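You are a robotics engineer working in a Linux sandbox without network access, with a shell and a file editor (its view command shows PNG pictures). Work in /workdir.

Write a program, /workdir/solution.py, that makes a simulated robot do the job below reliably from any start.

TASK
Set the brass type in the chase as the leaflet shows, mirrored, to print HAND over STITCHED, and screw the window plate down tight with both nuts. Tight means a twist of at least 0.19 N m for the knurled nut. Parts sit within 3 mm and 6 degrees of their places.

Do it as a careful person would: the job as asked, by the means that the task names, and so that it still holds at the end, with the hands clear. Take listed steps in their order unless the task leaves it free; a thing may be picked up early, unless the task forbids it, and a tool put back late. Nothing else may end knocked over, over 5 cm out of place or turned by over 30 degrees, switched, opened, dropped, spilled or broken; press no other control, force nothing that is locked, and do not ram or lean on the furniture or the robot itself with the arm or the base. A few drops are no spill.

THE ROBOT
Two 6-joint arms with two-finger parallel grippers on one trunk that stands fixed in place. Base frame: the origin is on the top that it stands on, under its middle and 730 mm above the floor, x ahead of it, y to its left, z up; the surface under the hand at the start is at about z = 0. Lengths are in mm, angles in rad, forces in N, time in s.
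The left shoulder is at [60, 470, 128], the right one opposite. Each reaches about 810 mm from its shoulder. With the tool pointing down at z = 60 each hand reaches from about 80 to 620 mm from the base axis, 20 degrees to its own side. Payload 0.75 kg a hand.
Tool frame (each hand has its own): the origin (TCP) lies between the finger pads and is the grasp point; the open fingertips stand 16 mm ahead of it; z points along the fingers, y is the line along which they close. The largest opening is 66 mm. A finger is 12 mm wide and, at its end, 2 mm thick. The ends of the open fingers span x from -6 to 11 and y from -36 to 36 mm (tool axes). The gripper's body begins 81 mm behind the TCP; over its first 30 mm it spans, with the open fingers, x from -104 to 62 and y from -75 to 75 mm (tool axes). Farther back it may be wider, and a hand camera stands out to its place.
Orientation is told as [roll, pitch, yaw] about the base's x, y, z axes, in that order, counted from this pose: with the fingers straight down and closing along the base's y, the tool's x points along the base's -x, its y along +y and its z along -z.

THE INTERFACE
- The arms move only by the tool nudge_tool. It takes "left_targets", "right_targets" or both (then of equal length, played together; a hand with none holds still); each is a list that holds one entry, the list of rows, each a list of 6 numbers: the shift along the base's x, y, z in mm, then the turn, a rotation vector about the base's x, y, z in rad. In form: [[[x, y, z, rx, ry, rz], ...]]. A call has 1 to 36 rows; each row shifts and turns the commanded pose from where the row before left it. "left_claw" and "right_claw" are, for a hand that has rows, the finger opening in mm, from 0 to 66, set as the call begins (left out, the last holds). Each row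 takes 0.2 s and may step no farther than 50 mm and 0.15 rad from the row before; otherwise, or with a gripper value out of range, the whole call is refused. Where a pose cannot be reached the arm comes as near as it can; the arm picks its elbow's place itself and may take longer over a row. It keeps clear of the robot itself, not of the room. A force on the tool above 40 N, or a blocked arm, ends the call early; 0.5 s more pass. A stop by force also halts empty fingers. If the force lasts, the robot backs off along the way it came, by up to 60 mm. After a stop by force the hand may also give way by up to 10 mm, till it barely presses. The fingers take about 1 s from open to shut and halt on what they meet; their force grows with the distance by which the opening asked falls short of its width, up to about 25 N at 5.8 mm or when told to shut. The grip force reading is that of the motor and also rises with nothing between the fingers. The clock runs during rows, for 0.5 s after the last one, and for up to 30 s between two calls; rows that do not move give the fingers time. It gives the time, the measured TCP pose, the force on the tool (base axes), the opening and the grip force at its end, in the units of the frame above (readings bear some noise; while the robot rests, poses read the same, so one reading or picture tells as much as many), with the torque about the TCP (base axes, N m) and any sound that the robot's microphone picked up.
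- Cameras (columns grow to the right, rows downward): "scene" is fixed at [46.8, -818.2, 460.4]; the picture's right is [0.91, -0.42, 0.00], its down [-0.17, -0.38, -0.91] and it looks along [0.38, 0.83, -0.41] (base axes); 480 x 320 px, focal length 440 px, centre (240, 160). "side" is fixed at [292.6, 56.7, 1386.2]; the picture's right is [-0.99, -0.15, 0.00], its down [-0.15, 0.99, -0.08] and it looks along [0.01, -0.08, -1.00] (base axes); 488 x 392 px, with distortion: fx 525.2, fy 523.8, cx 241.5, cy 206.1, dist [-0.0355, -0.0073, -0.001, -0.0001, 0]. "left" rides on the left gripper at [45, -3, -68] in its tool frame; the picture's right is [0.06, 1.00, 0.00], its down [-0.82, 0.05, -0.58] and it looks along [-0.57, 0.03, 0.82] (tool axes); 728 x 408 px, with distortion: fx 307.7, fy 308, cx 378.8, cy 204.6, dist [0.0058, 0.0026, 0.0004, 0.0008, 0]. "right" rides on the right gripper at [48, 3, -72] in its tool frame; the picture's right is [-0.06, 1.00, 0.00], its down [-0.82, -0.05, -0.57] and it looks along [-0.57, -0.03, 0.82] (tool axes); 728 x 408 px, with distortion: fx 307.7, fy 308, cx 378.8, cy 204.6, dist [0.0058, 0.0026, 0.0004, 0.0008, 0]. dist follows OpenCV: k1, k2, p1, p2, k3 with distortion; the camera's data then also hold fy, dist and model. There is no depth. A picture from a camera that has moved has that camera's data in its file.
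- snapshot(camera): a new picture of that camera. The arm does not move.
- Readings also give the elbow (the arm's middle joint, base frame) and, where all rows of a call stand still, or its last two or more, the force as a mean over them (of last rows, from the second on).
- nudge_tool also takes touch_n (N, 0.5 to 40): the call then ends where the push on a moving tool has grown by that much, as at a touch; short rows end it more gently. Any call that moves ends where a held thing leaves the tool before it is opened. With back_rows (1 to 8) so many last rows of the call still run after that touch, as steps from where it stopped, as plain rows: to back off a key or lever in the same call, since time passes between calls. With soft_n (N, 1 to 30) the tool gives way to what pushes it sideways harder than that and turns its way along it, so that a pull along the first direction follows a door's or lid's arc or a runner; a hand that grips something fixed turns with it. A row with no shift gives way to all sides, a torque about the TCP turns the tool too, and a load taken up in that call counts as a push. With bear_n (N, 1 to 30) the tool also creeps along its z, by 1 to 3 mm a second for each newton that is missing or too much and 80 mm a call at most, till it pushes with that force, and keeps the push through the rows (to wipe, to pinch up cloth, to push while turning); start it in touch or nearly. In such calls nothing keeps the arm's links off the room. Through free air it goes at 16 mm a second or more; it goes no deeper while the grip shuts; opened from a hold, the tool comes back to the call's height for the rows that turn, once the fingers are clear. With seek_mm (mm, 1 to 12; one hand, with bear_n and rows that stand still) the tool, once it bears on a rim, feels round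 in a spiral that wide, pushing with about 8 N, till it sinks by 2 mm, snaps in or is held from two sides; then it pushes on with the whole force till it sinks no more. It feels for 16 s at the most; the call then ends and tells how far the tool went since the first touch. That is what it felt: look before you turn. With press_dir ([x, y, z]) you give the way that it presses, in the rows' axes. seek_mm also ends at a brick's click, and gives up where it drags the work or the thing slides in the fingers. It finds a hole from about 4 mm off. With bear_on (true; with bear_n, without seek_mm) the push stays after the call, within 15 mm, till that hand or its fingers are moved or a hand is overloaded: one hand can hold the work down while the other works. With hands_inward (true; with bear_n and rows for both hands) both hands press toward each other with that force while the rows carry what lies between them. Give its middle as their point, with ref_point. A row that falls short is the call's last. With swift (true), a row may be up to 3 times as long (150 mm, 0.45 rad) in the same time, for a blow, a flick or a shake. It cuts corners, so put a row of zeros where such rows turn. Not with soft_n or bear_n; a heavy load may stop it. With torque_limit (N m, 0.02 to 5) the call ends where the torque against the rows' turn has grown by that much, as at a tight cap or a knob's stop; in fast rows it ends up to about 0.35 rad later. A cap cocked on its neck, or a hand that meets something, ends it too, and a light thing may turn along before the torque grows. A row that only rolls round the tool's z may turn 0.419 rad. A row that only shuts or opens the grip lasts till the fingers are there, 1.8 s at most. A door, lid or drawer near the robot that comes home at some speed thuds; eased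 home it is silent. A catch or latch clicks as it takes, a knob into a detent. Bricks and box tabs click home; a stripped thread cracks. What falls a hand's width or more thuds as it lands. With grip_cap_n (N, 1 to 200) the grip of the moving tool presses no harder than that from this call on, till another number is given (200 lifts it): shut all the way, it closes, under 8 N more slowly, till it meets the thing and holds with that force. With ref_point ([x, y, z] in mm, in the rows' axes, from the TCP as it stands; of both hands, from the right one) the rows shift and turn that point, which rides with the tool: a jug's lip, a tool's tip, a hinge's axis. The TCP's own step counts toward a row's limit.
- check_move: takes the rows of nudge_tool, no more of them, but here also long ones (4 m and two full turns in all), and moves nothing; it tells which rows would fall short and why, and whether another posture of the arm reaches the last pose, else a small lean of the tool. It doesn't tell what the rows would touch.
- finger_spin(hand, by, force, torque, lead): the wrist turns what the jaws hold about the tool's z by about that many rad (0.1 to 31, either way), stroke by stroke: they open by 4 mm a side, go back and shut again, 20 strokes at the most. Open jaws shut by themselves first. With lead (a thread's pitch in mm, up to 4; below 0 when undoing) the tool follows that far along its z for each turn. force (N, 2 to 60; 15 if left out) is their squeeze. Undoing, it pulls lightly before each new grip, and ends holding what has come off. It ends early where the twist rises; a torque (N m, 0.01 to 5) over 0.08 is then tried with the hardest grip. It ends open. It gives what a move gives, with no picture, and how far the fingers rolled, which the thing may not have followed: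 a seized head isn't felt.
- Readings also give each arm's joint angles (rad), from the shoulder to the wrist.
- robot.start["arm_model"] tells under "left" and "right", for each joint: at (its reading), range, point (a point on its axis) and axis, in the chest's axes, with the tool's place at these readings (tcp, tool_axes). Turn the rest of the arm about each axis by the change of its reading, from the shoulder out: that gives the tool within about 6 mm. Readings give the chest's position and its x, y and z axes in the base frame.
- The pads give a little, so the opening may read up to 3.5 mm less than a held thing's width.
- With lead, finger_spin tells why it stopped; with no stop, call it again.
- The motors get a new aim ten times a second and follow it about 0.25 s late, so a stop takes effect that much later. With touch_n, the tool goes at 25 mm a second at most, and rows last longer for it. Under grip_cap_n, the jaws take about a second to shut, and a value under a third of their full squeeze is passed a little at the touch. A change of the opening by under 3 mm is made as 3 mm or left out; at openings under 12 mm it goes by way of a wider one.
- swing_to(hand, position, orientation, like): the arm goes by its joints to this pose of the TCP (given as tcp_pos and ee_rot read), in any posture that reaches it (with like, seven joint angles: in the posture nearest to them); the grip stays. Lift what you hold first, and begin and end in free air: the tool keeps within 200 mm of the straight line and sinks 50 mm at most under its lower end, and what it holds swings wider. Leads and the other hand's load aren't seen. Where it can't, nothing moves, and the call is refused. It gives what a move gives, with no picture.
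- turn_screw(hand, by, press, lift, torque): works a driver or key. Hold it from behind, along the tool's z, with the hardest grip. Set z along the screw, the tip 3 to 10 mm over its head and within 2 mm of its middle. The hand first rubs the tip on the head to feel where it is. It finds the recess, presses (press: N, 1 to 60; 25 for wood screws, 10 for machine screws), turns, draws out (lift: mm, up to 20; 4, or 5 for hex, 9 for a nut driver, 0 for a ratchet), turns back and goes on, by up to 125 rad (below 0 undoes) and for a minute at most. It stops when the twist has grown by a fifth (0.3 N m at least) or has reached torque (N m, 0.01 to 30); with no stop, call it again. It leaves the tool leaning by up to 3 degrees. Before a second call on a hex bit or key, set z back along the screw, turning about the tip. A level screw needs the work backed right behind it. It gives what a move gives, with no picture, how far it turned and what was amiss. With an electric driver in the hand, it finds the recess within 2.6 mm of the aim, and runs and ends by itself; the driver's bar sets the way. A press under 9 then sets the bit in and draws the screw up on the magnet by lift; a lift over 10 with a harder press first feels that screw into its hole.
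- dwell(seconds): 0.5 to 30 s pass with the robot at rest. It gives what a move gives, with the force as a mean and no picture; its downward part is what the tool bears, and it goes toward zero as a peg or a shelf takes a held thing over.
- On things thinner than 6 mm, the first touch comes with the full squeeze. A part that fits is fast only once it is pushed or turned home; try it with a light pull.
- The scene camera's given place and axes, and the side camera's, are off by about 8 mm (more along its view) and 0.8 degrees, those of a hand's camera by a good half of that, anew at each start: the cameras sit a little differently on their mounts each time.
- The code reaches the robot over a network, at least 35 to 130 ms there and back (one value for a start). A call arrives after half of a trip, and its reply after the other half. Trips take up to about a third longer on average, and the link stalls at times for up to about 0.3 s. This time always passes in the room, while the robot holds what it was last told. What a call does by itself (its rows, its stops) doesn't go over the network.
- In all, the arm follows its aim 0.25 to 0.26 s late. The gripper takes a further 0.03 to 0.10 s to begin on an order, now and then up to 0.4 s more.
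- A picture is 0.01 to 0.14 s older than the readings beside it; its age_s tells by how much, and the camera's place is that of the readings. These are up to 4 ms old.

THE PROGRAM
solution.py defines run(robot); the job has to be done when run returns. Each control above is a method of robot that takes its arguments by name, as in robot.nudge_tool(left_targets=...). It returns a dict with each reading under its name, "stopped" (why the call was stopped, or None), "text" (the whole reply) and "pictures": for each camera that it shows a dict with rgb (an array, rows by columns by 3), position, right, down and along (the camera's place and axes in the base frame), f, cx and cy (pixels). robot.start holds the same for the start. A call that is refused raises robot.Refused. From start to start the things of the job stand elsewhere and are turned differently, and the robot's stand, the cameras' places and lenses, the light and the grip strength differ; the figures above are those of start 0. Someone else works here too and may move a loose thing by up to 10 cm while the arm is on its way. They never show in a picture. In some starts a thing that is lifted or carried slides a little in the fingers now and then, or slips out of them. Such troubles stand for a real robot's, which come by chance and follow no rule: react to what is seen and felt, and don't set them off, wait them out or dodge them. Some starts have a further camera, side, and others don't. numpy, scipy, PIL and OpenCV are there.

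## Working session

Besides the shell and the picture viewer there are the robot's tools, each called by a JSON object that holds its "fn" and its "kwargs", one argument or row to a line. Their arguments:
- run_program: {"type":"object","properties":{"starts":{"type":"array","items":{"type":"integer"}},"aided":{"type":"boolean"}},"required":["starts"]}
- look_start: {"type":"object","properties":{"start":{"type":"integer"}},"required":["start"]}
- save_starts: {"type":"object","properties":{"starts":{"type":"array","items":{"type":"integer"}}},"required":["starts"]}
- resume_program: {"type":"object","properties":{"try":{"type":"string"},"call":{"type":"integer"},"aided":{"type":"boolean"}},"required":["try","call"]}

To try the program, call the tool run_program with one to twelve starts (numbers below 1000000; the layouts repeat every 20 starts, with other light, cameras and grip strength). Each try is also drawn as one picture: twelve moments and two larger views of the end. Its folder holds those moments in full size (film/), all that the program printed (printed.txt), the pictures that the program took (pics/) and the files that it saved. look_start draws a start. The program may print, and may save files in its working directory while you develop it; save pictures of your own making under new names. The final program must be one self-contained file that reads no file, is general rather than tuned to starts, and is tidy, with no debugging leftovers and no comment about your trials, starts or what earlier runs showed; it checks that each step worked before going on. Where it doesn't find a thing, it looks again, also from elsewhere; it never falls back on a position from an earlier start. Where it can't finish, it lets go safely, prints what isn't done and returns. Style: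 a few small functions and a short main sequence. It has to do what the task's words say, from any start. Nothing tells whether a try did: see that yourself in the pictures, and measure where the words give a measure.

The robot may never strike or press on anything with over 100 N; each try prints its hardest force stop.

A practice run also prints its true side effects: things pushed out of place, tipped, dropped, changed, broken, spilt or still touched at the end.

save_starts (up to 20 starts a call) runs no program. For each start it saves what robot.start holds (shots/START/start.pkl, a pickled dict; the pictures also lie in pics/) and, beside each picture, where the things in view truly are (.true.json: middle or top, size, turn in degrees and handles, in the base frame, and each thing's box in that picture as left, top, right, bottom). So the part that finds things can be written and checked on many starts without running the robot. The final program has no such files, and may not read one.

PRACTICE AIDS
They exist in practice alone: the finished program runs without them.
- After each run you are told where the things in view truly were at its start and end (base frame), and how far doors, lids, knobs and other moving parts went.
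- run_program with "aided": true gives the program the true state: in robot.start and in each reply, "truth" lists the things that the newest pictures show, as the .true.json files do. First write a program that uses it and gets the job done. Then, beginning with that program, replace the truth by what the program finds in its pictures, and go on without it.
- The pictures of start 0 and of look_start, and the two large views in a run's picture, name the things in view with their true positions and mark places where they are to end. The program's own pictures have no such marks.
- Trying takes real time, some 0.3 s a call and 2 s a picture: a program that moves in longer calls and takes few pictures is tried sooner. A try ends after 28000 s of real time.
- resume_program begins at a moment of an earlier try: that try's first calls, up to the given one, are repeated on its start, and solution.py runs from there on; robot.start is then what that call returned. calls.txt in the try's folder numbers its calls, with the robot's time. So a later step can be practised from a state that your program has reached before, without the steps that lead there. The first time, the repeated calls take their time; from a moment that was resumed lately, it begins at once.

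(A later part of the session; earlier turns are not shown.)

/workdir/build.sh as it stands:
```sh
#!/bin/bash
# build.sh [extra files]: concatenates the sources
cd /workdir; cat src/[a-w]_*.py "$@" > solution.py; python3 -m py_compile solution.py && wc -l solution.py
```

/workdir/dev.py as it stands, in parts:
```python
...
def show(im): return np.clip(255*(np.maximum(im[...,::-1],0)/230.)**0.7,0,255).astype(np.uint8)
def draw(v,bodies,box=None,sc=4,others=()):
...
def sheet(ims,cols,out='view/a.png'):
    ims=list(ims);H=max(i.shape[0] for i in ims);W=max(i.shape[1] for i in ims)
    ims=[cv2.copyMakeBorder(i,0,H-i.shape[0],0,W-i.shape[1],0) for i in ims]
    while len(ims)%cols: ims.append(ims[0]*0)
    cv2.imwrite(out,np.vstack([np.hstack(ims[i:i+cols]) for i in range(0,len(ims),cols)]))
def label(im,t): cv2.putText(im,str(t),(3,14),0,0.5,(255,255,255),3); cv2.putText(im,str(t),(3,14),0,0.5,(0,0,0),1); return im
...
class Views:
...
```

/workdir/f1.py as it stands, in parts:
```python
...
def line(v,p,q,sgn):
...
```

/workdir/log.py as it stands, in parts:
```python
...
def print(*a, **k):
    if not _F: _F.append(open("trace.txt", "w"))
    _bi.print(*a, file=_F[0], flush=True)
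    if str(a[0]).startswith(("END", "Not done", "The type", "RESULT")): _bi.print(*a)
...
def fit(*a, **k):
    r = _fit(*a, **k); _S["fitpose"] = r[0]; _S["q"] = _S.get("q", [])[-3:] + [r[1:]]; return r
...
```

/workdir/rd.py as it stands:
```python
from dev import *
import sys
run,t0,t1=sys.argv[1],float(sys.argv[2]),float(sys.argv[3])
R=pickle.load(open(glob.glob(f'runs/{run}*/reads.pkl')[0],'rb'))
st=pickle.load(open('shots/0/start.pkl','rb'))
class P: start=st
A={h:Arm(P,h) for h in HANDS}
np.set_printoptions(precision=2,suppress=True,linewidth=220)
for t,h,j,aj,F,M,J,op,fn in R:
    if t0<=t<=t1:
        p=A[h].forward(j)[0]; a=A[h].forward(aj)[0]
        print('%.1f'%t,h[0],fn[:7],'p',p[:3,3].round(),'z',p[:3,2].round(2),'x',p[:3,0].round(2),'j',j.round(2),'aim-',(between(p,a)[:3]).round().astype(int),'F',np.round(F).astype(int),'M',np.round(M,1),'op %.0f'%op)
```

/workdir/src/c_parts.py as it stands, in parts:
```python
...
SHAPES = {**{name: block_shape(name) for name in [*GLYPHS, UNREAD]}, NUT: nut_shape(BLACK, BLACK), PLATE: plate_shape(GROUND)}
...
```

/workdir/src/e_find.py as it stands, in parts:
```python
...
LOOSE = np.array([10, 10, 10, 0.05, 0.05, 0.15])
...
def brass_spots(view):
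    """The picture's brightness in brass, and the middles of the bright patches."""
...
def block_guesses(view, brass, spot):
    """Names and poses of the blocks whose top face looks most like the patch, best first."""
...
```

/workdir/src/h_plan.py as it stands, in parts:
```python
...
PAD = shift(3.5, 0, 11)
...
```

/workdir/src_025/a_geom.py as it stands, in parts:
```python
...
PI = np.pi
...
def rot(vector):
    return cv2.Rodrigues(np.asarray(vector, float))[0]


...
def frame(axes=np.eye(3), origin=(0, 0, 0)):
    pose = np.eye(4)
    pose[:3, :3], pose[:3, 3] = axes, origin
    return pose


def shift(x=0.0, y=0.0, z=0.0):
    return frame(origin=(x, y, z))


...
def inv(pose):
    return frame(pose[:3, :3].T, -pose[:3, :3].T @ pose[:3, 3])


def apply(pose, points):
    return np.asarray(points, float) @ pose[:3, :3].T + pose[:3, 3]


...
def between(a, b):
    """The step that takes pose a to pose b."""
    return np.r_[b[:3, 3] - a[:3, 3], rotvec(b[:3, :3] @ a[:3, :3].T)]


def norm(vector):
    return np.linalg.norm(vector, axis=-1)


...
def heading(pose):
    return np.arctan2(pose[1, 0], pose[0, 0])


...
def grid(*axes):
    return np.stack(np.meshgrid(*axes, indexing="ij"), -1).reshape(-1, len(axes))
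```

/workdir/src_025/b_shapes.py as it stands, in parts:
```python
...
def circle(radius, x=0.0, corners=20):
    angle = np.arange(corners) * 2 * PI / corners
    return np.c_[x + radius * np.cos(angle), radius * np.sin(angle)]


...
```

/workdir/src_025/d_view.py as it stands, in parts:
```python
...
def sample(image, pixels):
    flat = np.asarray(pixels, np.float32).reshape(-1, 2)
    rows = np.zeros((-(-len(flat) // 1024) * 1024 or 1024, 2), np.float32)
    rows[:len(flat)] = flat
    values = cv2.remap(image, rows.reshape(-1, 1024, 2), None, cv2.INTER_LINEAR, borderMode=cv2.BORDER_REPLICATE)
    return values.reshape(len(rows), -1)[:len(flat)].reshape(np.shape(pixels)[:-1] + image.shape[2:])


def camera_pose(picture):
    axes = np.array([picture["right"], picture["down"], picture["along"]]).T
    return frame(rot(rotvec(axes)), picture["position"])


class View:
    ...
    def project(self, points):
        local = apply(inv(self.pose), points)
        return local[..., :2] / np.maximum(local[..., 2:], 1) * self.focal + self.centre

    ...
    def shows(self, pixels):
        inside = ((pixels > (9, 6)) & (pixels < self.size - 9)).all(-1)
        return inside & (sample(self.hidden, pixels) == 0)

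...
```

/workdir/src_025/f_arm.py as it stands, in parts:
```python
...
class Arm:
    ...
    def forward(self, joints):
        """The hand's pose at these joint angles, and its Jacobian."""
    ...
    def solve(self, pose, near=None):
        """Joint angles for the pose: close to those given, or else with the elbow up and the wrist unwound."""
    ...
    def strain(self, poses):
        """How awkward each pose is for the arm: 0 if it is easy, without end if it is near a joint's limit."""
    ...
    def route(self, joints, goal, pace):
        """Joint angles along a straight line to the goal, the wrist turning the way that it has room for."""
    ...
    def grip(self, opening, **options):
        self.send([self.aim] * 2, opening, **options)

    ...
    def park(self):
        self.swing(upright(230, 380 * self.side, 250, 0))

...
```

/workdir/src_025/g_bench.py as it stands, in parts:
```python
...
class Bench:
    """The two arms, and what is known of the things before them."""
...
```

View /workdir/view/a.png

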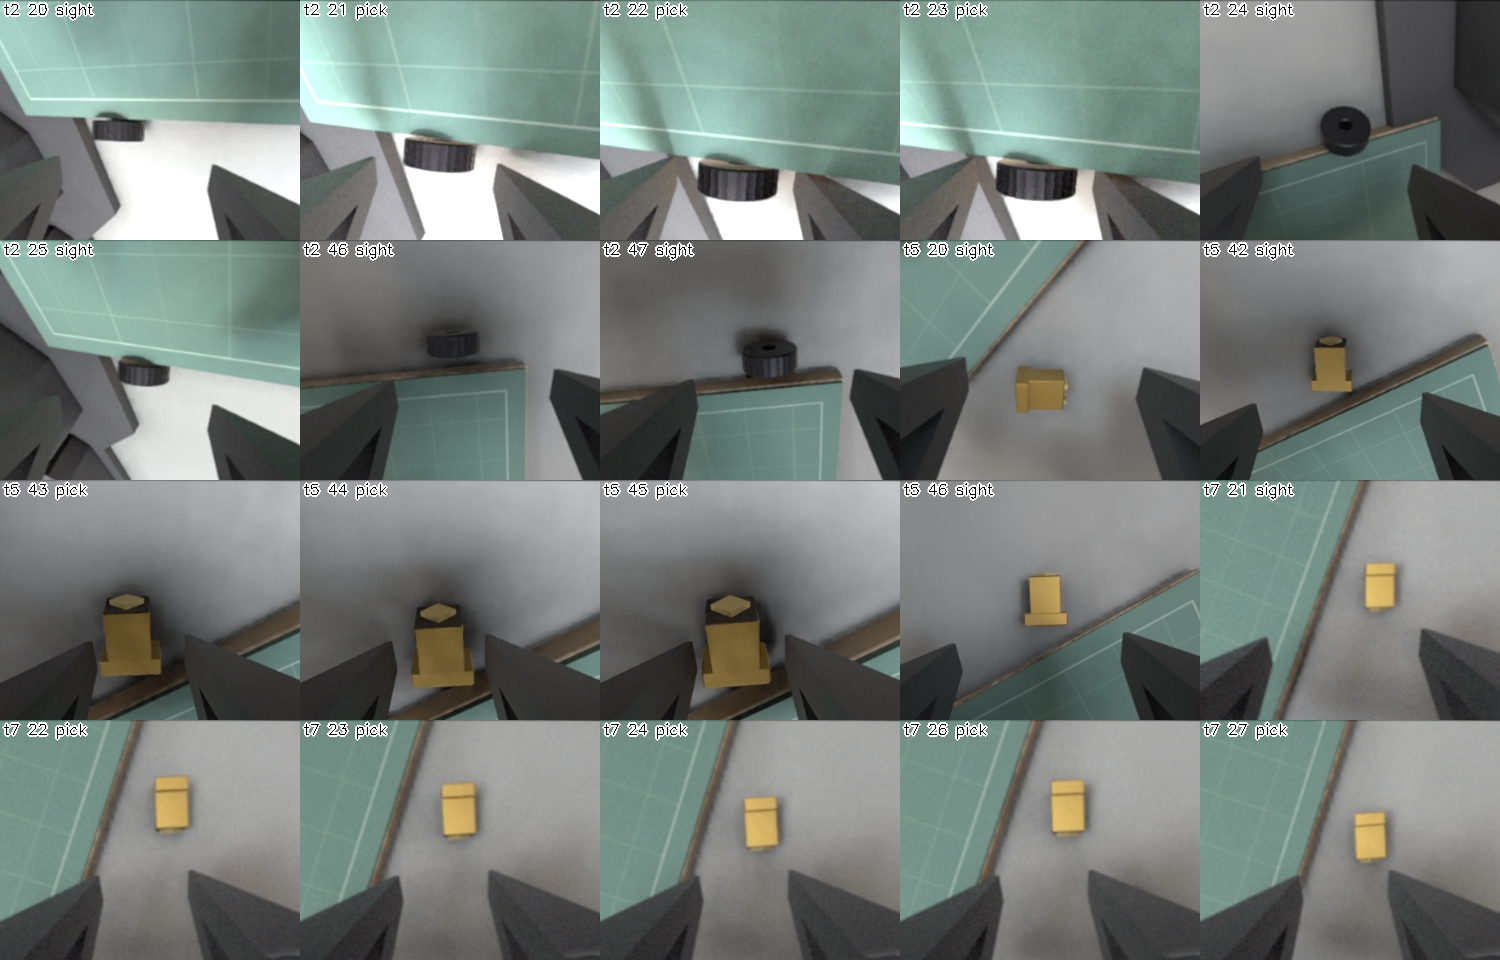

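```bash
cd /workdir && for s in 11 12 13; do echo "#### $s"; sed -n '/== RESCUE/,$p' runs/027_start$s/trace.txt | grep -v RESULT | grep -v "   held" | cut -c1-110 | awk '/== RESCUE/{n=0} n++<13'; done; python3 rd.py 027_start7 62 85 | cut -c1-190 | head -12
```

```text
#### 11
== RESCUE ?~-1.0 [356 307   8  90] 0.70 t=38 view 20
  sight v20 ?~-1.0 [356 307   8  90] 0.70 -> A [345 309  25 -94] 0.88
== RESCUE ?~-0.2 [331 363  -3 174] 0.93 t=65 view 21
  sight v21 ?~-0.2 [334 369   6 173] 0.93 -> ?~-0.2 [332 382   3 174] 0.88
  pick left cost 1.64 direct 1 lean None op 28 x [ 0.9  8.4 -5.3] z [0.6 5.3 8.5]
  ASIDE v25 ? [340  20  25  30] 1.00
  sight v26 ? [340  20  25  30] 1.00 -> E [ 340   21   27 -148] 0.89
  sight v27 E [ 340   21   27 -148] 0.89 -> E [ 342   21   26 -149] 0.89
== RESCUE nut [  85 -168    0  121] 1.01 t=103 view 28
  sight v28 nut [  85 -168    0  121] 1.01 -> nut [  88 -164   12  -11] 0.89
  pick right cost 0.31 direct 1 lean None op 40 x [-9.6  1.8 -1.9] z [-1.7  1.1  9.8]
   TROUBLE the hand does not get to the nut
  sight v35 nut [  88 -164   12  -11] 0.89 -> nut [  83 -165    4   -7] 0.99
  pick right cost 0.20 direct 1 lean None op 40 x [ 9.9 -1.3 -0.5] z [ 0.5 -0.1 10. ]
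  ASIDE v39 nut [ 260 -160   20   60] 1.00
  sight v40 nut [ 260 -160   20   60] 1.00 -> nut [ 261 -159   18   -2] 1.00
== RESCUE * [ 209 -357   21   98] 0.89 t=166 view 41
  sight v41 * [ 209 -357   21   98] 0.89 -> * [ 212 -350   23  -81] 0.90
  pick right cost 0.31 direct 1 lean None op 28 x [-1.6  9.9 -0.3] z [-0.2  0.3 10. ]
  ASIDE v45 * [ 340 -100   25 -120] 1.00
  sight v46 * [ 340 -100   25 -120] 1.00 -> * [ 341 -101   24   60] 0.97
== RESCUE ?~0.0 [ 250 -396    7  -74] 0.93 t=190 view 47
  sight v47 ?~0.0 [ 256 -399   11  -99] 0.80 -> ?~0.0 [ 255 -392    6 -129] 0.96
  pick right cost 3.12 direct 0 lean 0.0 op 37 x [ 4.9 -8.7 -0. ] z [ 0.2  0.1 10. ]
  ASIDE v54 ?~-0.0 [ 340 -140   23   65] 1.00
  sight v55 ?~-0.0 [ 340 -140   23   65] 1.00 -> ?~-0.1 [ 338 -138   21 -172] 0.82
  pick right cost 1.48 direct 1 lean None op 28 x [ 7.3 -4.3 -5.3] z [ 4.9 -2.1  8.5]
  ASIDE v61 ? [300 140  25  91] 1.00
  sight v62 ? [300 140  25  91] 1.00 -> * [297 132  25  92] 0.88
== RESCUE _~0.0 [ 231 -375   37  133] 0.73 t=280 view 63
  sight v63 _~0.0 [ 231 -375   37  133] 0.73 -> None
   TROUBLE None
END t=294 calls 151 views 64 real 518 cpu 46
#### 12
== RESCUE A [217 372  26 -28] 0.85 t=36 view 20
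  sight v20 A [217 372  26 -28] 0.85 -> A [215 364  24 -29] 0.93
  pick left cost 0.27 direct 1 lean None op 28 x [ 8.8 -4.8 -0.3] z [ 0.  -0.5 10. ]
   TROUBLE the A block is not where it was
  sight v22 A [215 364  24 -29] 0.93 -> None
== RESCUE H [220 109  16 -66] 0.91 t=70 view 23
  sight v23 H [220 109  16 -66] 0.91 -> H [222 104  21 114] 0.97
  pick left cost 0.19 direct 1 lean None op 28 x [ 4.  -9.2 -0.5] z [-0.2 -0.6 10. ]
  ASIDE v27 H [240 140  25 -60] 1.00
  sight v28 H [240 140  25 -60] 1.00 -> H [243 143  21 121] 0.95
== RESCUE * [414 364  -1  10] 0.68 t=92 view 29
  sight v29 * [414 364  -1  10] 0.68 -> None
== RESCUE nut~0.1 [ 97 -73  28 -17] 0.86 t=98 view 30
  sight v30 nut~0.1 [ 97 -73  28 -17] 0.86 -> nut~0.1 [ 87 -45   3  43] 0.94
  sight v31 nut~0.1 [ 87 -45   3  43] 0.94 -> nut~0.1 [ 75 -45  27 -25] 0.83
  pick right cost 1.74 direct 1 lean None op 40 x [ 9.5 -0.1 -3.1] z [ 2.7 -4.6  8.5]
  ASIDE v43 nut [180 -60  19 -89] 1.00
  sight v44 nut [180 -60  19 -89] 1.00 -> nut [190 -63  21   0] 0.99
  pick right cost 3.04 direct 0 lean None op 40 x [ 0.  10.   0.2] z [-0.3 -0.2 10. ]
  ASIDE v48 nut [180 -80  19 120] 1.00
  sight v49 nut [180 -80  19 120] 1.00 -> nut [ 184  -80   20 -120] 0.98
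  pick right cost 3.04 direct 0 lean None op 40 x [4.6 8.  3.8] z [-2.2 -3.1  9.2]
  ASIDE v54 nut [ 200  -80   19 -120] 1.00
  sight v55 nut [ 200  -80   19 -120] 1.00 -> nut [203 -81  19  -5] 0.99
  pick right cost 3.03 direct 0 lean None op 40 x [5.7 8.2 0.7] z [-0.6 -0.4 10. ]
== RESCUE ?~0.0 [ 245 -341    7    9] 0.95 t=338 view 84
  sight v84 ?~0.0 [ 245 -341    7    9] 0.95 -> _~-0.0 [ 231 -343   -2  162] 0.82
  pick right cost 1.36 direct 1 lean None op 28 x [ 6.2 -5.7 -5.3] z [ 4.  -3.4  8.5]
  ASIDE v89 _ [260 -80  25  60] 1.00
  sight v90 _ [260 -80  25  60] 1.00 -> ?~-0.1 [255 -98  19  51] 0.85
  sight v91 ?~-0.1 [255 -98  19  51] 0.85 -> ?~-0.1 [248 -90  25  36] 0.89
  pick right cost 1.49 direct 1 lean None op 28 x [-8.5 -0.6 -5.3] z [-5.2 -0.9  8.5]
  ASIDE v96 ? [240 -80  25  62] 1.00
  sight v97 ? [240 -80  25  62] 1.00 -> * [ 252  -86   25 -125] 0.94
== RESCUE nut~0.1 [ 95 -40   2 -16] 0.96 t=404 view 98
  sight v98 nut [158 -78  23   1] 0.95 -> nut [162 -80  20  -1] 0.97
  pick right cost 3.03 direct 0 lean None op 40 x [5.  8.6 0.9] z [-0.7 -0.7 10. ]
  ASIDE v102 nut [220   0  19  60] 1.00
  sight v103 nut [220   0  19  60] 1.00 -> nut [223  -3  20  -2] 1.00
  pick right cost 3.04 direct 0 lean None op 40 x [ 0.4 10.   0.5] z [-0.4 -0.5 10. ]
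  ASIDE v109 nut [ 160 -100   20   30] 1.00
  sight v110 nut [ 160 -100   20   30] 1.00 -> nut [ 164 -103   21   10] 1.00
  pick right cost 3.02 direct 0 lean None op 40 x [3.4 9.4 0.8] z [-0.4 -0.7 10. ]
  ASIDE v116 nut [180 -80  19  60] 1.00
  sight v117 nut [180 -80  19  60] 1.00 -> nut [180 -81  19  -2] 1.00
  pick right cost 3.05 direct 0 lean None op 40 x [5.3 8.5 0.7] z [-0.7 -0.4 10. ]
  ASIDE v121 nut [ 200 -100   19   60] 1.00
#### 13
== RESCUE nut~0.6 [ 91 352  13 179] 0.97 t=39 view 20
  NO GRIP nut~0.6 [ 91 352  13 179] 0.97
== RESCUE * [328 465   8 105] 0.69 t=39 view 20
  sight v20 * [328 465   8 105] 0.69 -> None
== RESCUE _ [383   3  16 160] 0.70 t=68 view 21
  sight v21 _ [383   3  16 160] 0.70 -> None
== RESCUE ?~-1.0 [ 304 -317   13  167] 0.94 t=75 view 22
   TROUBLE it found no way there; nothing moved
  sight v22 ?~-1.0 [ 304 -317   13  167] 0.94 -> ?~-1.0 [ 291 -332    8  -11] 0.97
  pick right cost 3.12 direct 0 lean 0.0 op 28 x [-9.8  2.   0. ] z [-0. -0. 10.]
  ASIDE v29 ?~-1.0 [ 340  -20   26 -120] 1.00
  sight v30 ?~-1.0 [ 340  -20   26 -120] 1.00 -> ?~-1.0 [ 342  -21   24 -120] 0.95
  pick right cost 3.05 direct 0 lean 0.0 op 28 x [ 4.9  8.7 -0. ] z [-0.4  0.2 10. ]
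  ASIDE v35 ?~-1.0 [ 220  -80   26 -120] 1.00
  sight v36 ?~-1.0 [ 220  -80   26 -120] 1.00 -> ?~-1.0 [219 -82  19  58] 0.93
  pick right cost 4.94 direct 1 lean None op 28 x [ 4.6  7.2 -5.3] z [2.8 4.5 8.5]
   TROUBLE the block is not where it was
  sight v40 ?~-1.0 [219 -82  19  58] 0.93 -> ?~-1.0 [211 -75  29  60] 0.91
  sight v41 ?~-1.0 [211 -75  29  60] 0.91 -> ?~-1.0 [ 221  -77   27 -121] 0.94
== RESCUE ?~-0.0 [ 334 -305   12    1] 0.93 t=336 view 72
  sight v72 ?~-0.1 [ 327 -306    6   32] 0.91 -> _~-0.0 [ 320 -315    1    3] 0.86
  pick right cost 1.34 direct 1 lean None op 28 x [ 0.3 -8.5 -5.3] z [-0.3 -5.3  8.5]
   TROUBLE the blank is not where it was
  sight v77 _~-0.0 [ 320 -315    1    3] 0.86 -> _~-0.1 [ 319 -314   -1   44] 0.85
  pick right cost 3.46 direct 1 lean None op 28 x [ 0.3 -8.5 -5.3] z [-0.5 -5.3  8.5]
  ASIDE v84 _ [180 -60  25  87] 1.00
  sight v85 _ [180 -60  25  87] 1.00 -> None
== RESCUE nut [75 20  0  4] 1.01 t=398 view 86
  sight v86 nut [75 20  0  4] 1.01 -> nut [76 21  3  1] 1.00
  pick right cost 3.47 direct 0 lean None op 40 x [ 9.4  0.5 -3.5] z [ 3.5 -0.8  9.3]
  ASIDE v93 nut [260 -80  19  90] 1.00
  sight v94 nut [260 -80  19  90] 1.00 -> nut [264 -82  20   2] 1.00
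   TROUBLE None
END t=445 calls 232 views 95 real 723 cpu 64
63.7 l push p [324. 285. 161.] z [0.11 0.15 0.98] x [ 0.8 -0.6 -0. ] j [ 0.5  -0.08  1.9   0.19  1.35 -0.19] aim- [ 0 -1 14] F [ 0  0 -3] M [-0.1 -0.1  0. ] op 50
64.9 l park p [233. 378. 247.] z [ 0.01 -0.    1.  ] x [ 1.   -0.01 -0.01] j [ 0.49 -0.53  2.    0.    1.68  0.48] aim- [ 91 -94 -72] F [ 3 -1  3] M [-0.1 -0.1  0. ] op 50
72.7 r push p [ 273. -345.  129.] z [-0.45 -0.13  0.88] x [-0.89  0.16 -0.43] j [ 0.69 -0.61  2.53 -0.27  0.79 -2.17] aim- [  7   5 -49] F [-1  0  2] M [-0.1  0.1 -0.1] op 50
75.2 r push p [ 278. -339.   81.] z [-0.5  -0.18  0.85] x [-0.8  -0.29 -0.53] j [ 0.67 -0.52  2.68 -0.38  0.47 -2.52] aim- [ 1 -1 -1] F [1 1 2] M [-0.1  0.1 -0. ] op 50
76.8 r push p [ 292. -341.   55.] z [-0.53 -0.15  0.84] x [-0.79 -0.27 -0.55] j [ 0.67 -0.38  2.71 -0.69  0.34 -2.19] aim- [ 22  -1 -23] F [-1  2  2] M [-0.1  0.  -0. ] op 29
78.0 r push p [ 286. -342.   56.] z [-0.53 -0.13  0.84] x [-0.79 -0.27 -0.54] j [ 0.7  -0.4   2.72 -0.71  0.38 -2.15] aim- [ 28   0 -24] F [-1  0  2] M [-0.1  0.  -0.1] op 29
79.1 r push p [ 275. -344.   62.] z [-0.53 -0.12  0.84] x [-0.79 -0.27 -0.54] j [ 0.75 -0.46  2.74 -0.7   0.45 -2.13] aim- [ 39   2 -30] F [-1  0  3] M [-0.1  0.1 -0.1] op 29
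81.5 r push p [ 289. -344.   64.] z [-0.54 -0.13  0.83] x [-0.79 -0.27 -0.55] j [ 0.69 -0.42  2.71 -0.68  0.4  -2.19] aim- [ 38   3 -31] F [0 1 2] M [-0.1  0.1 -0.1] op 29
82.7 r push p [ 279. -348.   61.] z [-0.52 -0.12  0.84] x [-0.8  -0.26 -0.53] j [ 0.71 -0.45  2.73 -0.65  0.43 -2.2 ] aim- [ 40   3 -34] F [0 0 1] M [-0.1  0.  -0. ] op 29
84.2 r push p [ 280. -348.   61.] z [-0.53 -0.12  0.84] x [-0.8  -0.27 -0.54] j [ 0.71 -0.45  2.73 -0.66  0.43 -2.2 ] aim- [ 40   3 -34] F [-1  0  2] M [-0.1  0.  -0.1] op 29
```

```bash
cd /workdir && cat > b4.py <<'EOF'
from dev import *
import sys
ims=[]
for a in sys.argv[1:]:
    r,idx=a.split(':'); V=Views(r)
    for i in eval('['+idx+']'):
        v=V[i]; c=apply(v.hand,[5,0,-76 if v.tag=='sight' else -29]); cp=v.project(c)
        brass,spots=brass_spots(v); spots=[s for s in spots if norm(s-cp)<75]
        res=[]
        for s in spots:
            for m,n,g in block_guesses(v,brass,s):
                p,sh,cnt=fit(v,SHAPES[n],g,LOOSE); res.append(((m+sh)/2,m,sh,cnt,n,p))
        res.sort(key=lambda x:-x[0])
        print(r,i,len(spots),' | '.join('%s%.1f m%.2f s%.2f/%d z%.0f'%(n,p[2,2],m,sh,cnt,apply(p,Z*10)[2]) for q,m,sh,cnt,n,p in res[:4]))
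        for q,m,sh,cnt,n,p in res[:2]:
            cc=v.project(apply(p,Z*10)).astype(int); ims.append(label(draw(v,[(SHAPES[n],p)],(cc[0]-42,cc[1]-42,cc[0]+42,cc[1]+42),3),f'{r[-2:]} {i} {n}'))
sheet(ims,6)
EOF
python3 b4.py 027_start5:20,42,46 027_start12:84,90 027_start13:72,77,85,22,36,40,41
```

```text
027_start5 20 1 ?-0.0 m0.88 s0.44/52 z15 | _-0.2 m0.89 s0.39/41 z32 | _-0.0 m0.88 s0.39/47 z26 | ?-1.0 m0.87 s0.28/31 z25
027_start5 42 1 _-0.1 m0.92 s0.75/85 z5 | ?-0.0 m0.96 s0.68/86 z7 | ?-0.2 m0.86 s0.48/63 z-2 | ?-0.2 m0.86 s0.45/43 z0
027_start5 46 1 ?-0.0 m0.95 s0.96/68 z6 | _0.0 m0.88 s0.60/40 z24 | ?-0.2 m0.87 s0.58/48 z10 | ?-0.1 m0.87 s0.57/51 z2
027_start12 84 1 _-0.0 m0.94 s0.71/87 z-2 | ?-0.0 m0.94 s0.62/79 z-2 | ?-0.2 m0.87 s0.69/77 z-8 | ?-1.0 m0.88 s0.51/41 z-1
027_start12 90 1 ?-0.1 m0.92 s0.77/96 z19 | _0.1 m0.86 s0.64/87 z22 | ?-0.2 m0.86 s0.63/68 z22 | ?-1.0 m0.84 s0.35/35 z26
027_start13 72 1 _-0.0 m0.91 s0.80/99 z1 | ?-0.2 m0.85 s0.83/53 z-6 | ?-0.0 m0.91 s0.65/83 z-1 | ?-1.0 m0.85 s0.46/36 z0
027_start13 77 1 _-0.1 m0.91 s0.78/96 z-1 | ?-0.0 m0.90 s0.68/95 z-1 | _-0.1 m0.85 s0.61/59 z-11 | ?-1.0 m0.86 s0.53/40 z-2
027_start13 85 2 T1.0 m0.89 s0.91/144 z24 | I1.0 m0.74 s0.89/132 z23 | I1.0 m0.74 s0.07/10 z6 | *1.0 m0.60 s0.09/14 z3
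027_start13 22 2 ?-1.0 m0.96 s0.99/104 z8 | ?-0.1 m0.95 s0.87/89 z6 | ?-1.0 m0.85 s0.70/74 z14 | ?-0.2 m0.85 s0.68/72 z8
027_start13 36 1 ?-1.0 m0.98 s0.89/93 z19 | ?-0.1 m0.98 s0.85/84 z14 | ?-0.2 m0.98 s0.79/66 z14 | _-0.1 m0.98 s0.51/59 z18
027_start13 40 1 ?-1.0 m0.98 s0.84/95 z29 | _-0.2 m0.99 s0.60/61 z38 | ?-0.0 m0.96 s0.58/70 z25 | ?-0.2 m0.96 s0.53/57 z27
027_start13 41 1 ?-1.0 m0.97 s0.91/91 z27 | _-0.2 m0.98 s0.54/57 z35 | ?-0.2 m0.97 s0.46/51 z21 | _0.0 m0.98 s0.44/51 z31
```

View /workdir/view/a.png

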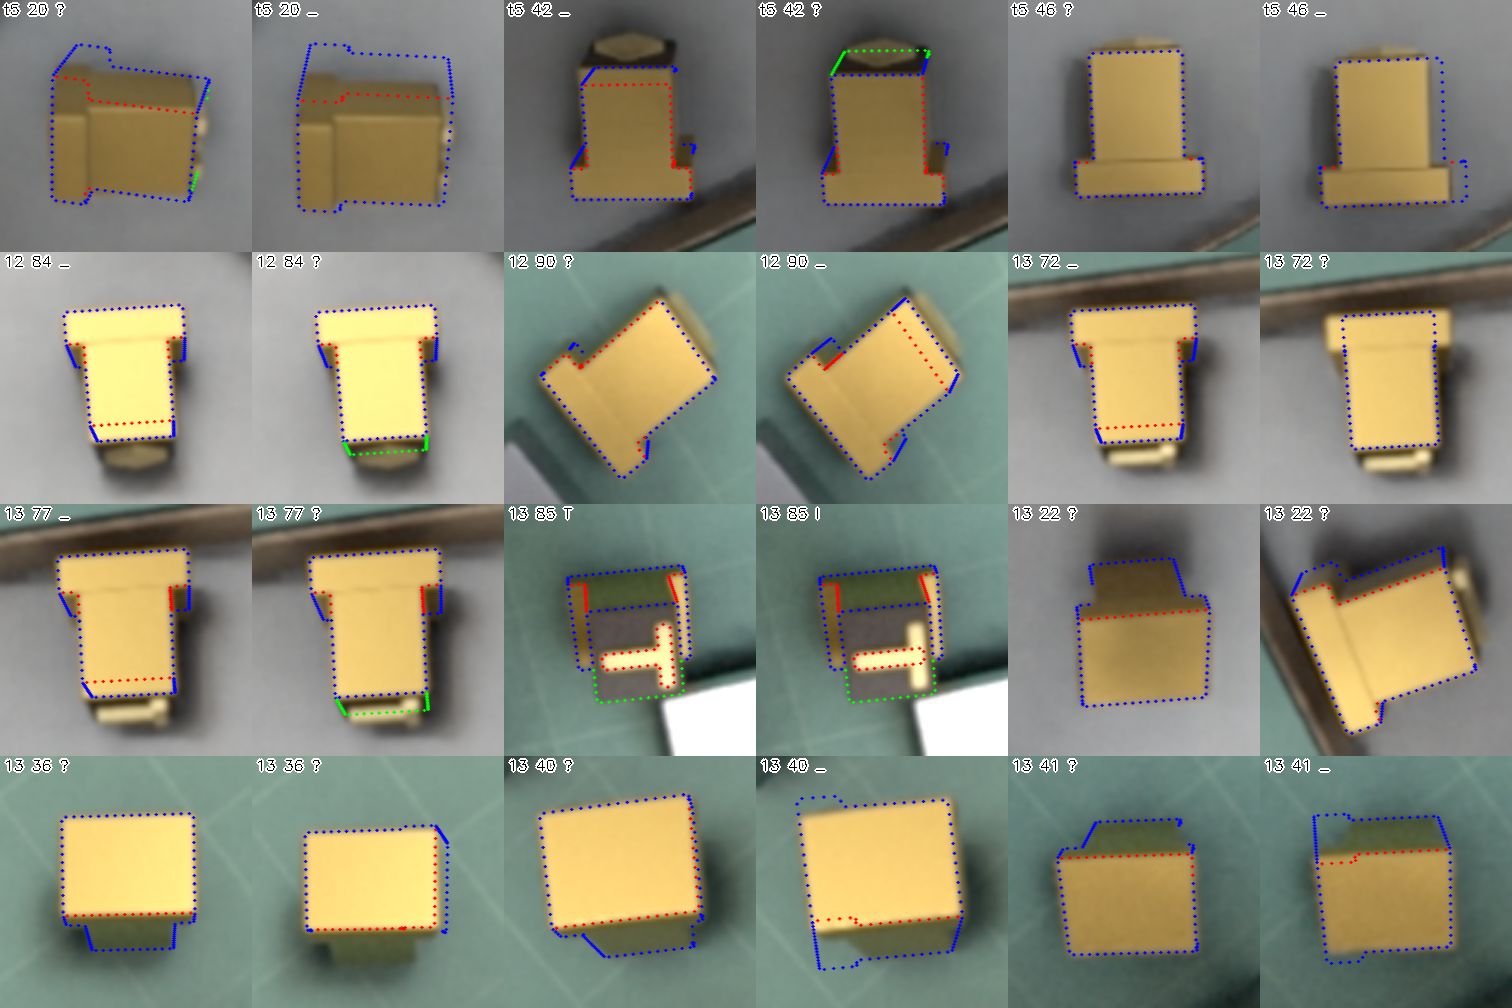

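```bash
cd /workdir && cat > /tmp/t.py <<'EOF'
from dev import *
def ortho(v,cx,cy,z,half=170,s=1.3):
    g=grid(np.arange(cx+half,cx-half,-1/s),np.arange(cy+half,cy-half,-1/s),[z]); n=int(round(len(g)**.5)); g=g.reshape(n,n,3)
    px=v.project(g); im=show(sample(v.rgb,px)); im[~v.shows(px)]=(80,0,80)
    for k in range(-150,151,50):
        p=int((half-k)*s); cv2.line(im,(p,0),(p,n),(0,200,255) if k else (0,0,255),1); cv2.line(im,(0,p),(n,p),(0,200,255) if k else (0,0,255),1)
    return im
V=Views('027_start2'); W=Views('027_start7'); U=Views('026_start2')
ims=[label(ortho(V[0],60,470,20),'L0'),label(ortho(V[24],60,470,20),'24'),label(ortho(U[166],60,470,20),'166'),label(ortho(V[10],60,-470,20),'R10'),label(ortho(W[9],0,0,20),'mast L9'),label(ortho(W[19],0,0,20),'mast R19')]
sheet(ims,3)
EOF
./py /tmp/t.py
```

```text
(no output)
```

View /workdir/view/a.png

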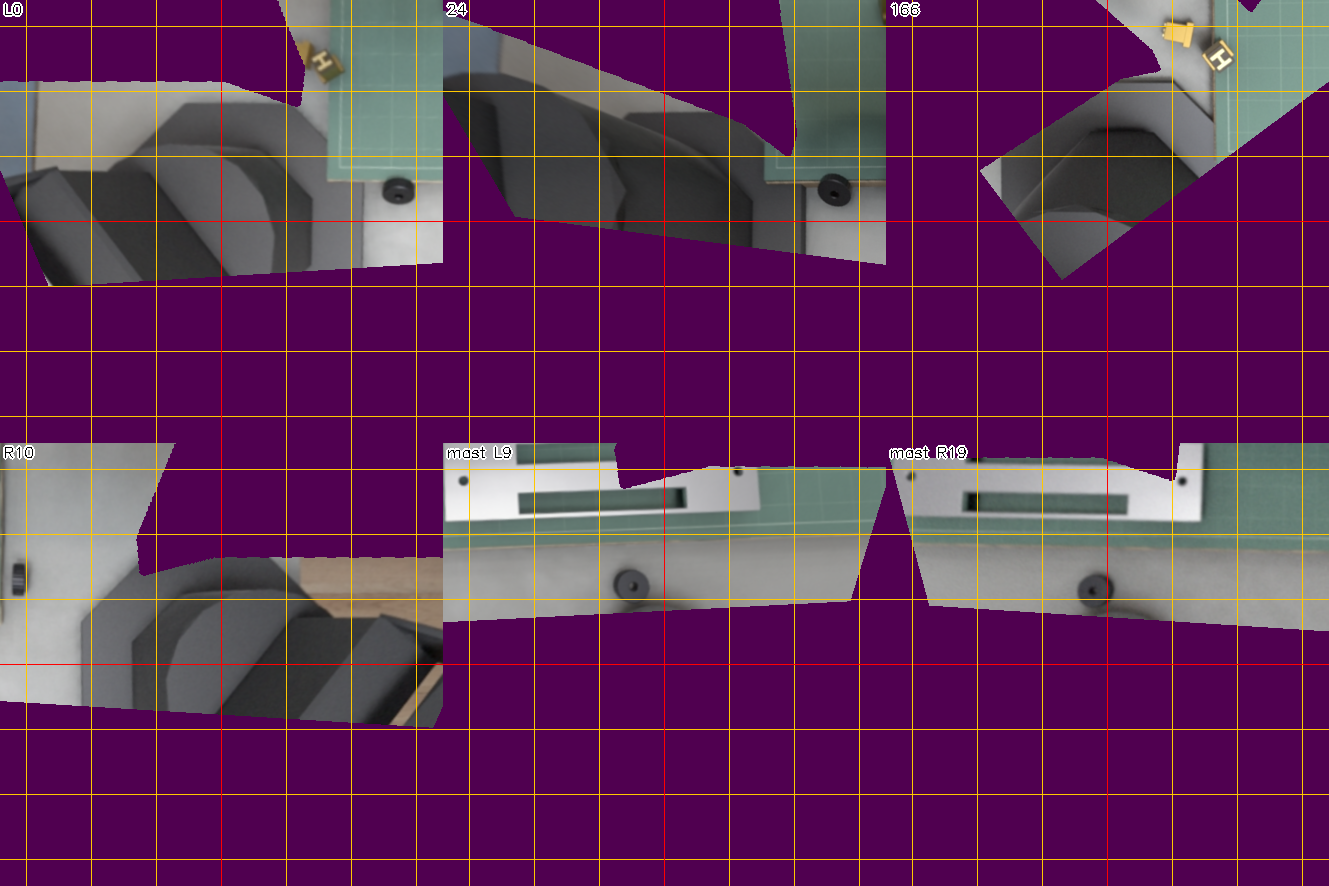

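```bash
cd /workdir && cat > x5.py <<'EOF'

def main(robot):
    import re
    bench = Bench(robot); out = {}
    for arm in bench.arms: arm.park()
    L, R = bench.arms
    def probe(arm, poses):
        res = []
        for first in range(0, len(poses), 12):
            ps = poses[first:first + 12]
            lead = [arm.aim, *[arm.forward(j)[0] for j in arm.route(arm.joints, ps[0] @ shift(z=120), 45)][3::4]]
            allp = lead + ps
            rows = [between(a, b).tolist() for a, b in zip(allp, allp[1:])]
            try: text = robot.check_move(**{arm.hand + "_targets": [rows]})["text"]
            except robot.Refused as e: text = "REFUSED " + str(e)
            out.setdefault("texts", []).append(text)
            short = text.split("(")[0].replace(",", " ").split()
            res += [None if "REFUSED" in text else str(len(lead) + k) not in short for k in range(len(ps))]
        return res
    for tag, arm, P, op in (("mastL66", L, (58, 12, 4), 66), ("mastL", L, (58, 12, 4), 36), ("mastR", R, (58, 12, 4), 36), ("nut2", L, (86, 340, 12), 36), ("nut13", L, (91, 354, 12), 36), ("H7", L, (180, 422, 7), 28), ("H7far", L, (165, 425, 7), 28)):
        arm.grip(op); arm.grip(op)
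        rows = []
        for tilt in (0, 15, 30, 42):
            for d in np.arange(8 if tilt else 1) * PI / 4:
                base = rot(np.radians(tilt) * np.array([-np.sin(d), np.cos(d), 0]))
                poses = [frame(base @ rot(Z * yaw), P) @ PAD for yaw in np.arange(12) * PI / 6]
                poses = sorted((p for p in poses if arm.strain(p) < np.inf), key=lambda p: arm.solve(p)[5])
                if poses: rows += list(zip(poses, probe(arm, poses)))
        out[tag] = rows
    _pk.dump(out, open("probe.pkl", "wb"))
EOF
./build.sh log.py x5.py
```

```text
1736 solution.py
```

{"fn": "run_program", "kwargs": {
  "starts": [7],
  "aided": true
}}

```text
start 7: the program ran to its end; ended at 32 s after 164 calls; force stops 0; side effects: none; picture: runs/028_start7/film.png
truly, at the start (base frame, mm): type chase middle [250.0, 46.0, 29.0], turned -90.0 degrees; letter a block middle [337.0, 268.0, 27.0], turned -32.0 degrees; letter c block middle [337.0, 336.0, 27.0], turned -133.0 degrees; letter d block middle [318.0, 164.0, 27.0], turned -122.0 degrees; letter d block middle [310.0, 210.0, 27.0], turned 37.0 degrees; letter e block middle [359.0, 375.0, 27.0], turned 169.0 degrees; letter h block middle [183.0, 423.0, 7.0], turned 79.0 degrees; letter h block middle [219.0, 223.0, 27.0], turned -139.0 degrees; letter i block middle [368.0, 230.0, 27.0], turned 9.0 degrees; letter n block middle [376.0, -86.0, 27.0], turned 107.0 degrees; letter s block middle [358.0, -151.0, 27.0], turned 124.0 degrees; letter t block middle [385.0, -226.0, 27.0], turned 28.0 degrees; letter t block middle [199.0, -248.0, 27.0], turned 165.0 degrees; blank spacing block middle [366.0, -29.0, 25.0], turned -20.0 degrees; blank spacing block middle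 [220.0, -127.0, 25.0], turned 170.0 degrees; lozenge block middle [329.0, -331.0, 9.0], turned -68.0 degrees
truly, at the end (base frame, mm): type chase middle [250.0, 46.0, 29.0], turned -90.0 degrees; letter a block middle [337.0, 268.0, 27.0], turned -32.0 degrees; letter c block middle [337.0, 336.0, 27.0], turned -133.0 degrees; letter d block middle [318.0, 164.0, 27.0], turned -122.0 degrees; letter d block middle [310.0, 210.0, 27.0], turned 37.0 degrees; letter e block middle [359.0, 375.0, 27.0], turned 169.0 degrees; letter h block middle [183.0, 423.0, 7.0], turned 79.0 degrees; letter h block middle [219.0, 223.0, 27.0], turned -139.0 degrees; letter i block middle [368.0, 230.0, 27.0], turned 9.0 degrees; letter n block middle [376.0, -86.0, 27.0], turned 107.0 degrees; letter s block middle [358.0, -151.0, 27.0], turned 124.0 degrees; letter t block middle [385.0, -226.0, 27.0], turned 28.0 degrees; letter t block middle [199.0, -248.0, 27.0], turned 165.0 degrees; blank spacing block middle [366.0, -29.0, 25.0], turned -20.0 degrees; blank spacing block middle [220.0, -127.0, 25.0], turned 170.0 degrees; lozenge block middle [329.0, -331.0, 9.0], turned -68.0 degrees
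END t=30 calls 18 views 0 real 323 cpu 9
```

```bash
cd /workdir && cat > /tmp/t.py <<'EOF'
from dev import *
import re,collections
o=pickle.load(open('runs/028_start7/probe.pkl','rb'))
T=o.pop('texts'); c=collections.Counter(re.sub(r'[-\d.]+(, )?','',t)[:230] for t in T)
for k,n in c.most_common(8): print(n,k)
print(T[3][:600])
for tag,rows in o.items():
    print(tag,sum(bool(ok) for p,ok in rows),'/',len(rows))
    g=collections.defaultdict(lambda:[' ']*12)
    for p,ok in rows:
        z=p[:3,2]; tilt=round(np.degrees(np.arccos(min(1,z[2])))); d=round(np.degrees(np.arctan2(z[1],z[0])))%360 if tilt else 0
        base=rot(np.radians(tilt)*np.array([-np.sin(np.radians(d)),np.cos(np.radians(d)),0])); yaw=round(np.degrees(heading(frame(base.T@p[:3,:3])))/30)%12
        g[tilt,d][yaw]='#' if ok else '.' if ok is not None else 'R'
    for tilt in (0,15,30,42): print('  ',tilt,' '.join('%3d[%s]'%(d,''.join(g[tilt,d])) for d in (range(0,360,45) if tilt else [0])))
EOF
./py /tmp/t.py
```

```text
78 left hand would fall short: row  (row : the arm would meet the robot's body; short by  mm and  rad; no clear posture reaches the last pose from here)
26 left hand would fall short: row  (row : the arm would meet the robot's body; short by  mm and  rad; no clear posture reaches the last pose from here; it does with the tool turned by [] rad about the base axes)
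21 right hand would fall short: row  (row : the arm would meet the robot's body; short by  mm and  rad; no clear posture reaches the last pose from here)
8 left hand would fall short: row  (row : the arm would meet the robot's body; short by  mm and  rad; another posture of the arm reaches the last pose)
7 every row is in reach
4 left hand would fall short: row  (row : joint  at its end ( is at the shoulder); short by  mm and  rad; no clear posture reaches the last pose from here)
3 right hand would fall short: row  (row : joint  at its end ( is at the shoulder); short by  mm and  rad; no clear posture reaches the last pose from here)
1 left hand would fall short: row  (row : the arm can't take that pose from this posture; short by  mm and  rad; no clear posture reaches the last pose from here; it does with the tool turned by [] rad about the base axes)
left hand would fall short: row 6, 7, 8, 9, 10, 11, 12, 13, 14, 15, 16 (row 6: the arm would meet the robot's body; short by 63.0 mm and 0.227 rad; no clear posture reaches the last pose from here)
mastL66 5 / 256
   0   0[... ........]
   15   0[...  .......]  45[...  .......]  90[... ........] 135[..  ........] 180[..  ........] 225[... ........] 270[... ........] 315[... ........]
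   30   0[.... ..#....]  45[....  ##....]  90[... ........] 135[.  .........] 180[.. .........] 225[..  ........] 270[... ........] 315[...  .......]
   42   0[.... ..#....]  45[..... .#....]  90[......... ..] 135[. ..........] 180[.. .........] 225[... ........] 270[            ] 315[... ........]
mastL 4 / 256
   0   0[... ........]
   15   0[...  .......]  45[...  .......]  90[... ........] 135[..  ........] 180[..  ........] 225[... ........] 270[... ........] 315[... ........]
   30   0[.... ..#....]  45[....  .#....]  90[... ........] 135[.  .........] 180[.. .........] 225[..  ........] 270[... ........] 315[...  .......]
   42   0[.... ..#....]  45[..... .#....]  90[......... ..] 135[. ..........] 180[.. .........] 225[... ........] 270[            ] 315[... ........]
mastR 3 / 250
   0   0[......... ..]
   15   0[........  ..]  45[......... ..]  90[......... ..] 135[......... ..] 180[.........  .] 225[.........  .] 270[......... ..] 315[........  ..]
   30   0[......#. ...]  45[......... ..]  90[......... ..] 135[......... ..] 180[.......... .] 225[.......... .] 270[......... ..] 315[........ ...]
   42   0[......## ...]  45[.     ... ..]  90[            ] 135[.     ... ..] 180[.......... .] 225[........... ] 270[... ........] 315[....... ....]
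nut2 50 / 199
   0   0[...  .......]
   15   0[....  ......]  45[....  ......]  90[            ] 135[            ] 180[.. .........] 225[..  ........] 270[... #.......] 315[.... .......]
   30   0[..... ......]  45[..      ....]  90[            ] 135[            ] 180[. ..........] 225[.. ##.......] 270[### ########] 315[#### #######]
   42   0[..... ......]  45[......  ....]  90[            ] 135[            ] 180[. ..........] 225[.. ###......] 270[### ########] 315[#### #######]
nut13 15 / 198
   0   0[...  .......]
   15   0[....  ......]  45[..... ......]  90[            ] 135[            ] 180[.. .........] 225[... ........] 270[... ........] 315[.... .......]
   30   0[..... ......]  45[.        ...]  90[            ] 135[            ] 180[. ..........] 225[.. .........] 270[... #.......] 315[.... .......]
   42   0[.....  .....]  45[......  ....]  90[            ] 135[            ] 180[. ..........] 225[.. ##.......] 270[### ########] 315[.... #......]
H7 24 / 203
   0   0[..... ......]
   15   0[.....  .....]  45[...... .....]  90[......  ....] 135[            ] 180[            ] 225[.... .......] 270[....  ......] 315[..... ......]
   30   0[...... .....]  45[....... ....]  90[.......  ...] 135[            ] 180[            ] 225[... ........] 270[.... .......] 315[..... #.....]
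   42   0[###### #####]  45[....... ....]  90[........ ...] 135[            ] 180[            ] 225[..  ........] 270[...  #......] 315[##### ######]
H7far 0 / 202
   0   0[..... ......]
   15   0[.....  .....]  45[...... .....]  90[....    ....] 135[            ] 180[            ] 225[....  ......] 270[.... .......] 315[..... ......]
   30   0[...... .....]  45[....... ....]  90[.......  ...] 135[            ] 180[            ] 225[... ........] 270[.... .......] 315[..... ......]
   42   0[...... .....]  45[....... ....]  90[........ ...] 135[            ] 180[            ] 225[.. .........] 270[...  .......] 315[..... ......]
```

```bash
cd /workdir && ls shots/7/pics shots/13/pics | head -30; cat > /tmp/t.py <<'EOF'
from dev import *
ims=[]
for s,c in ((0,'side'),(0,'scene'),(7,'scene'),(13,'scene')):
    st=pickle.load(open(f'shots/{s}/start.pkl','rb')); p=st['pictures'][c]
    im=cv2.resize(p['rgb'][...,::-1],None,fx=1.5,fy=1.5,interpolation=cv2.INTER_CUBIC); T=inv(camera_pose(p))
    for z in range(0,500,50):
        l=apply(T,[0,0,z]); u=(l[:2]/l[2]*p['f']+[p['cx'],p['cy']])*1.5; cv2.circle(im,tuple(u.astype(int)),2,(0,255,255),-1)
    ims.append(label(im,f'{s} {c} {np.round(p["position"])}'))
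sheet(ims,2)
EOF
./py /tmp/t.py
```

```text
shots/13/pics:
000_left.json
000_left.png
000_left.true.json
000_right.json
000_right.png
000_right.true.json
000_scene.json
000_scene.png
000_scene.true.json
000_side.json
000_side.png
000_side.true.json

shots/7/pics:
000_left.json
000_left.png
000_left.true.json
000_right.json
000_right.png
000_right.true.json
000_scene.json
000_scene.png
000_scene.true.json
000_side.json
000_side.png
000_side.true.json
```

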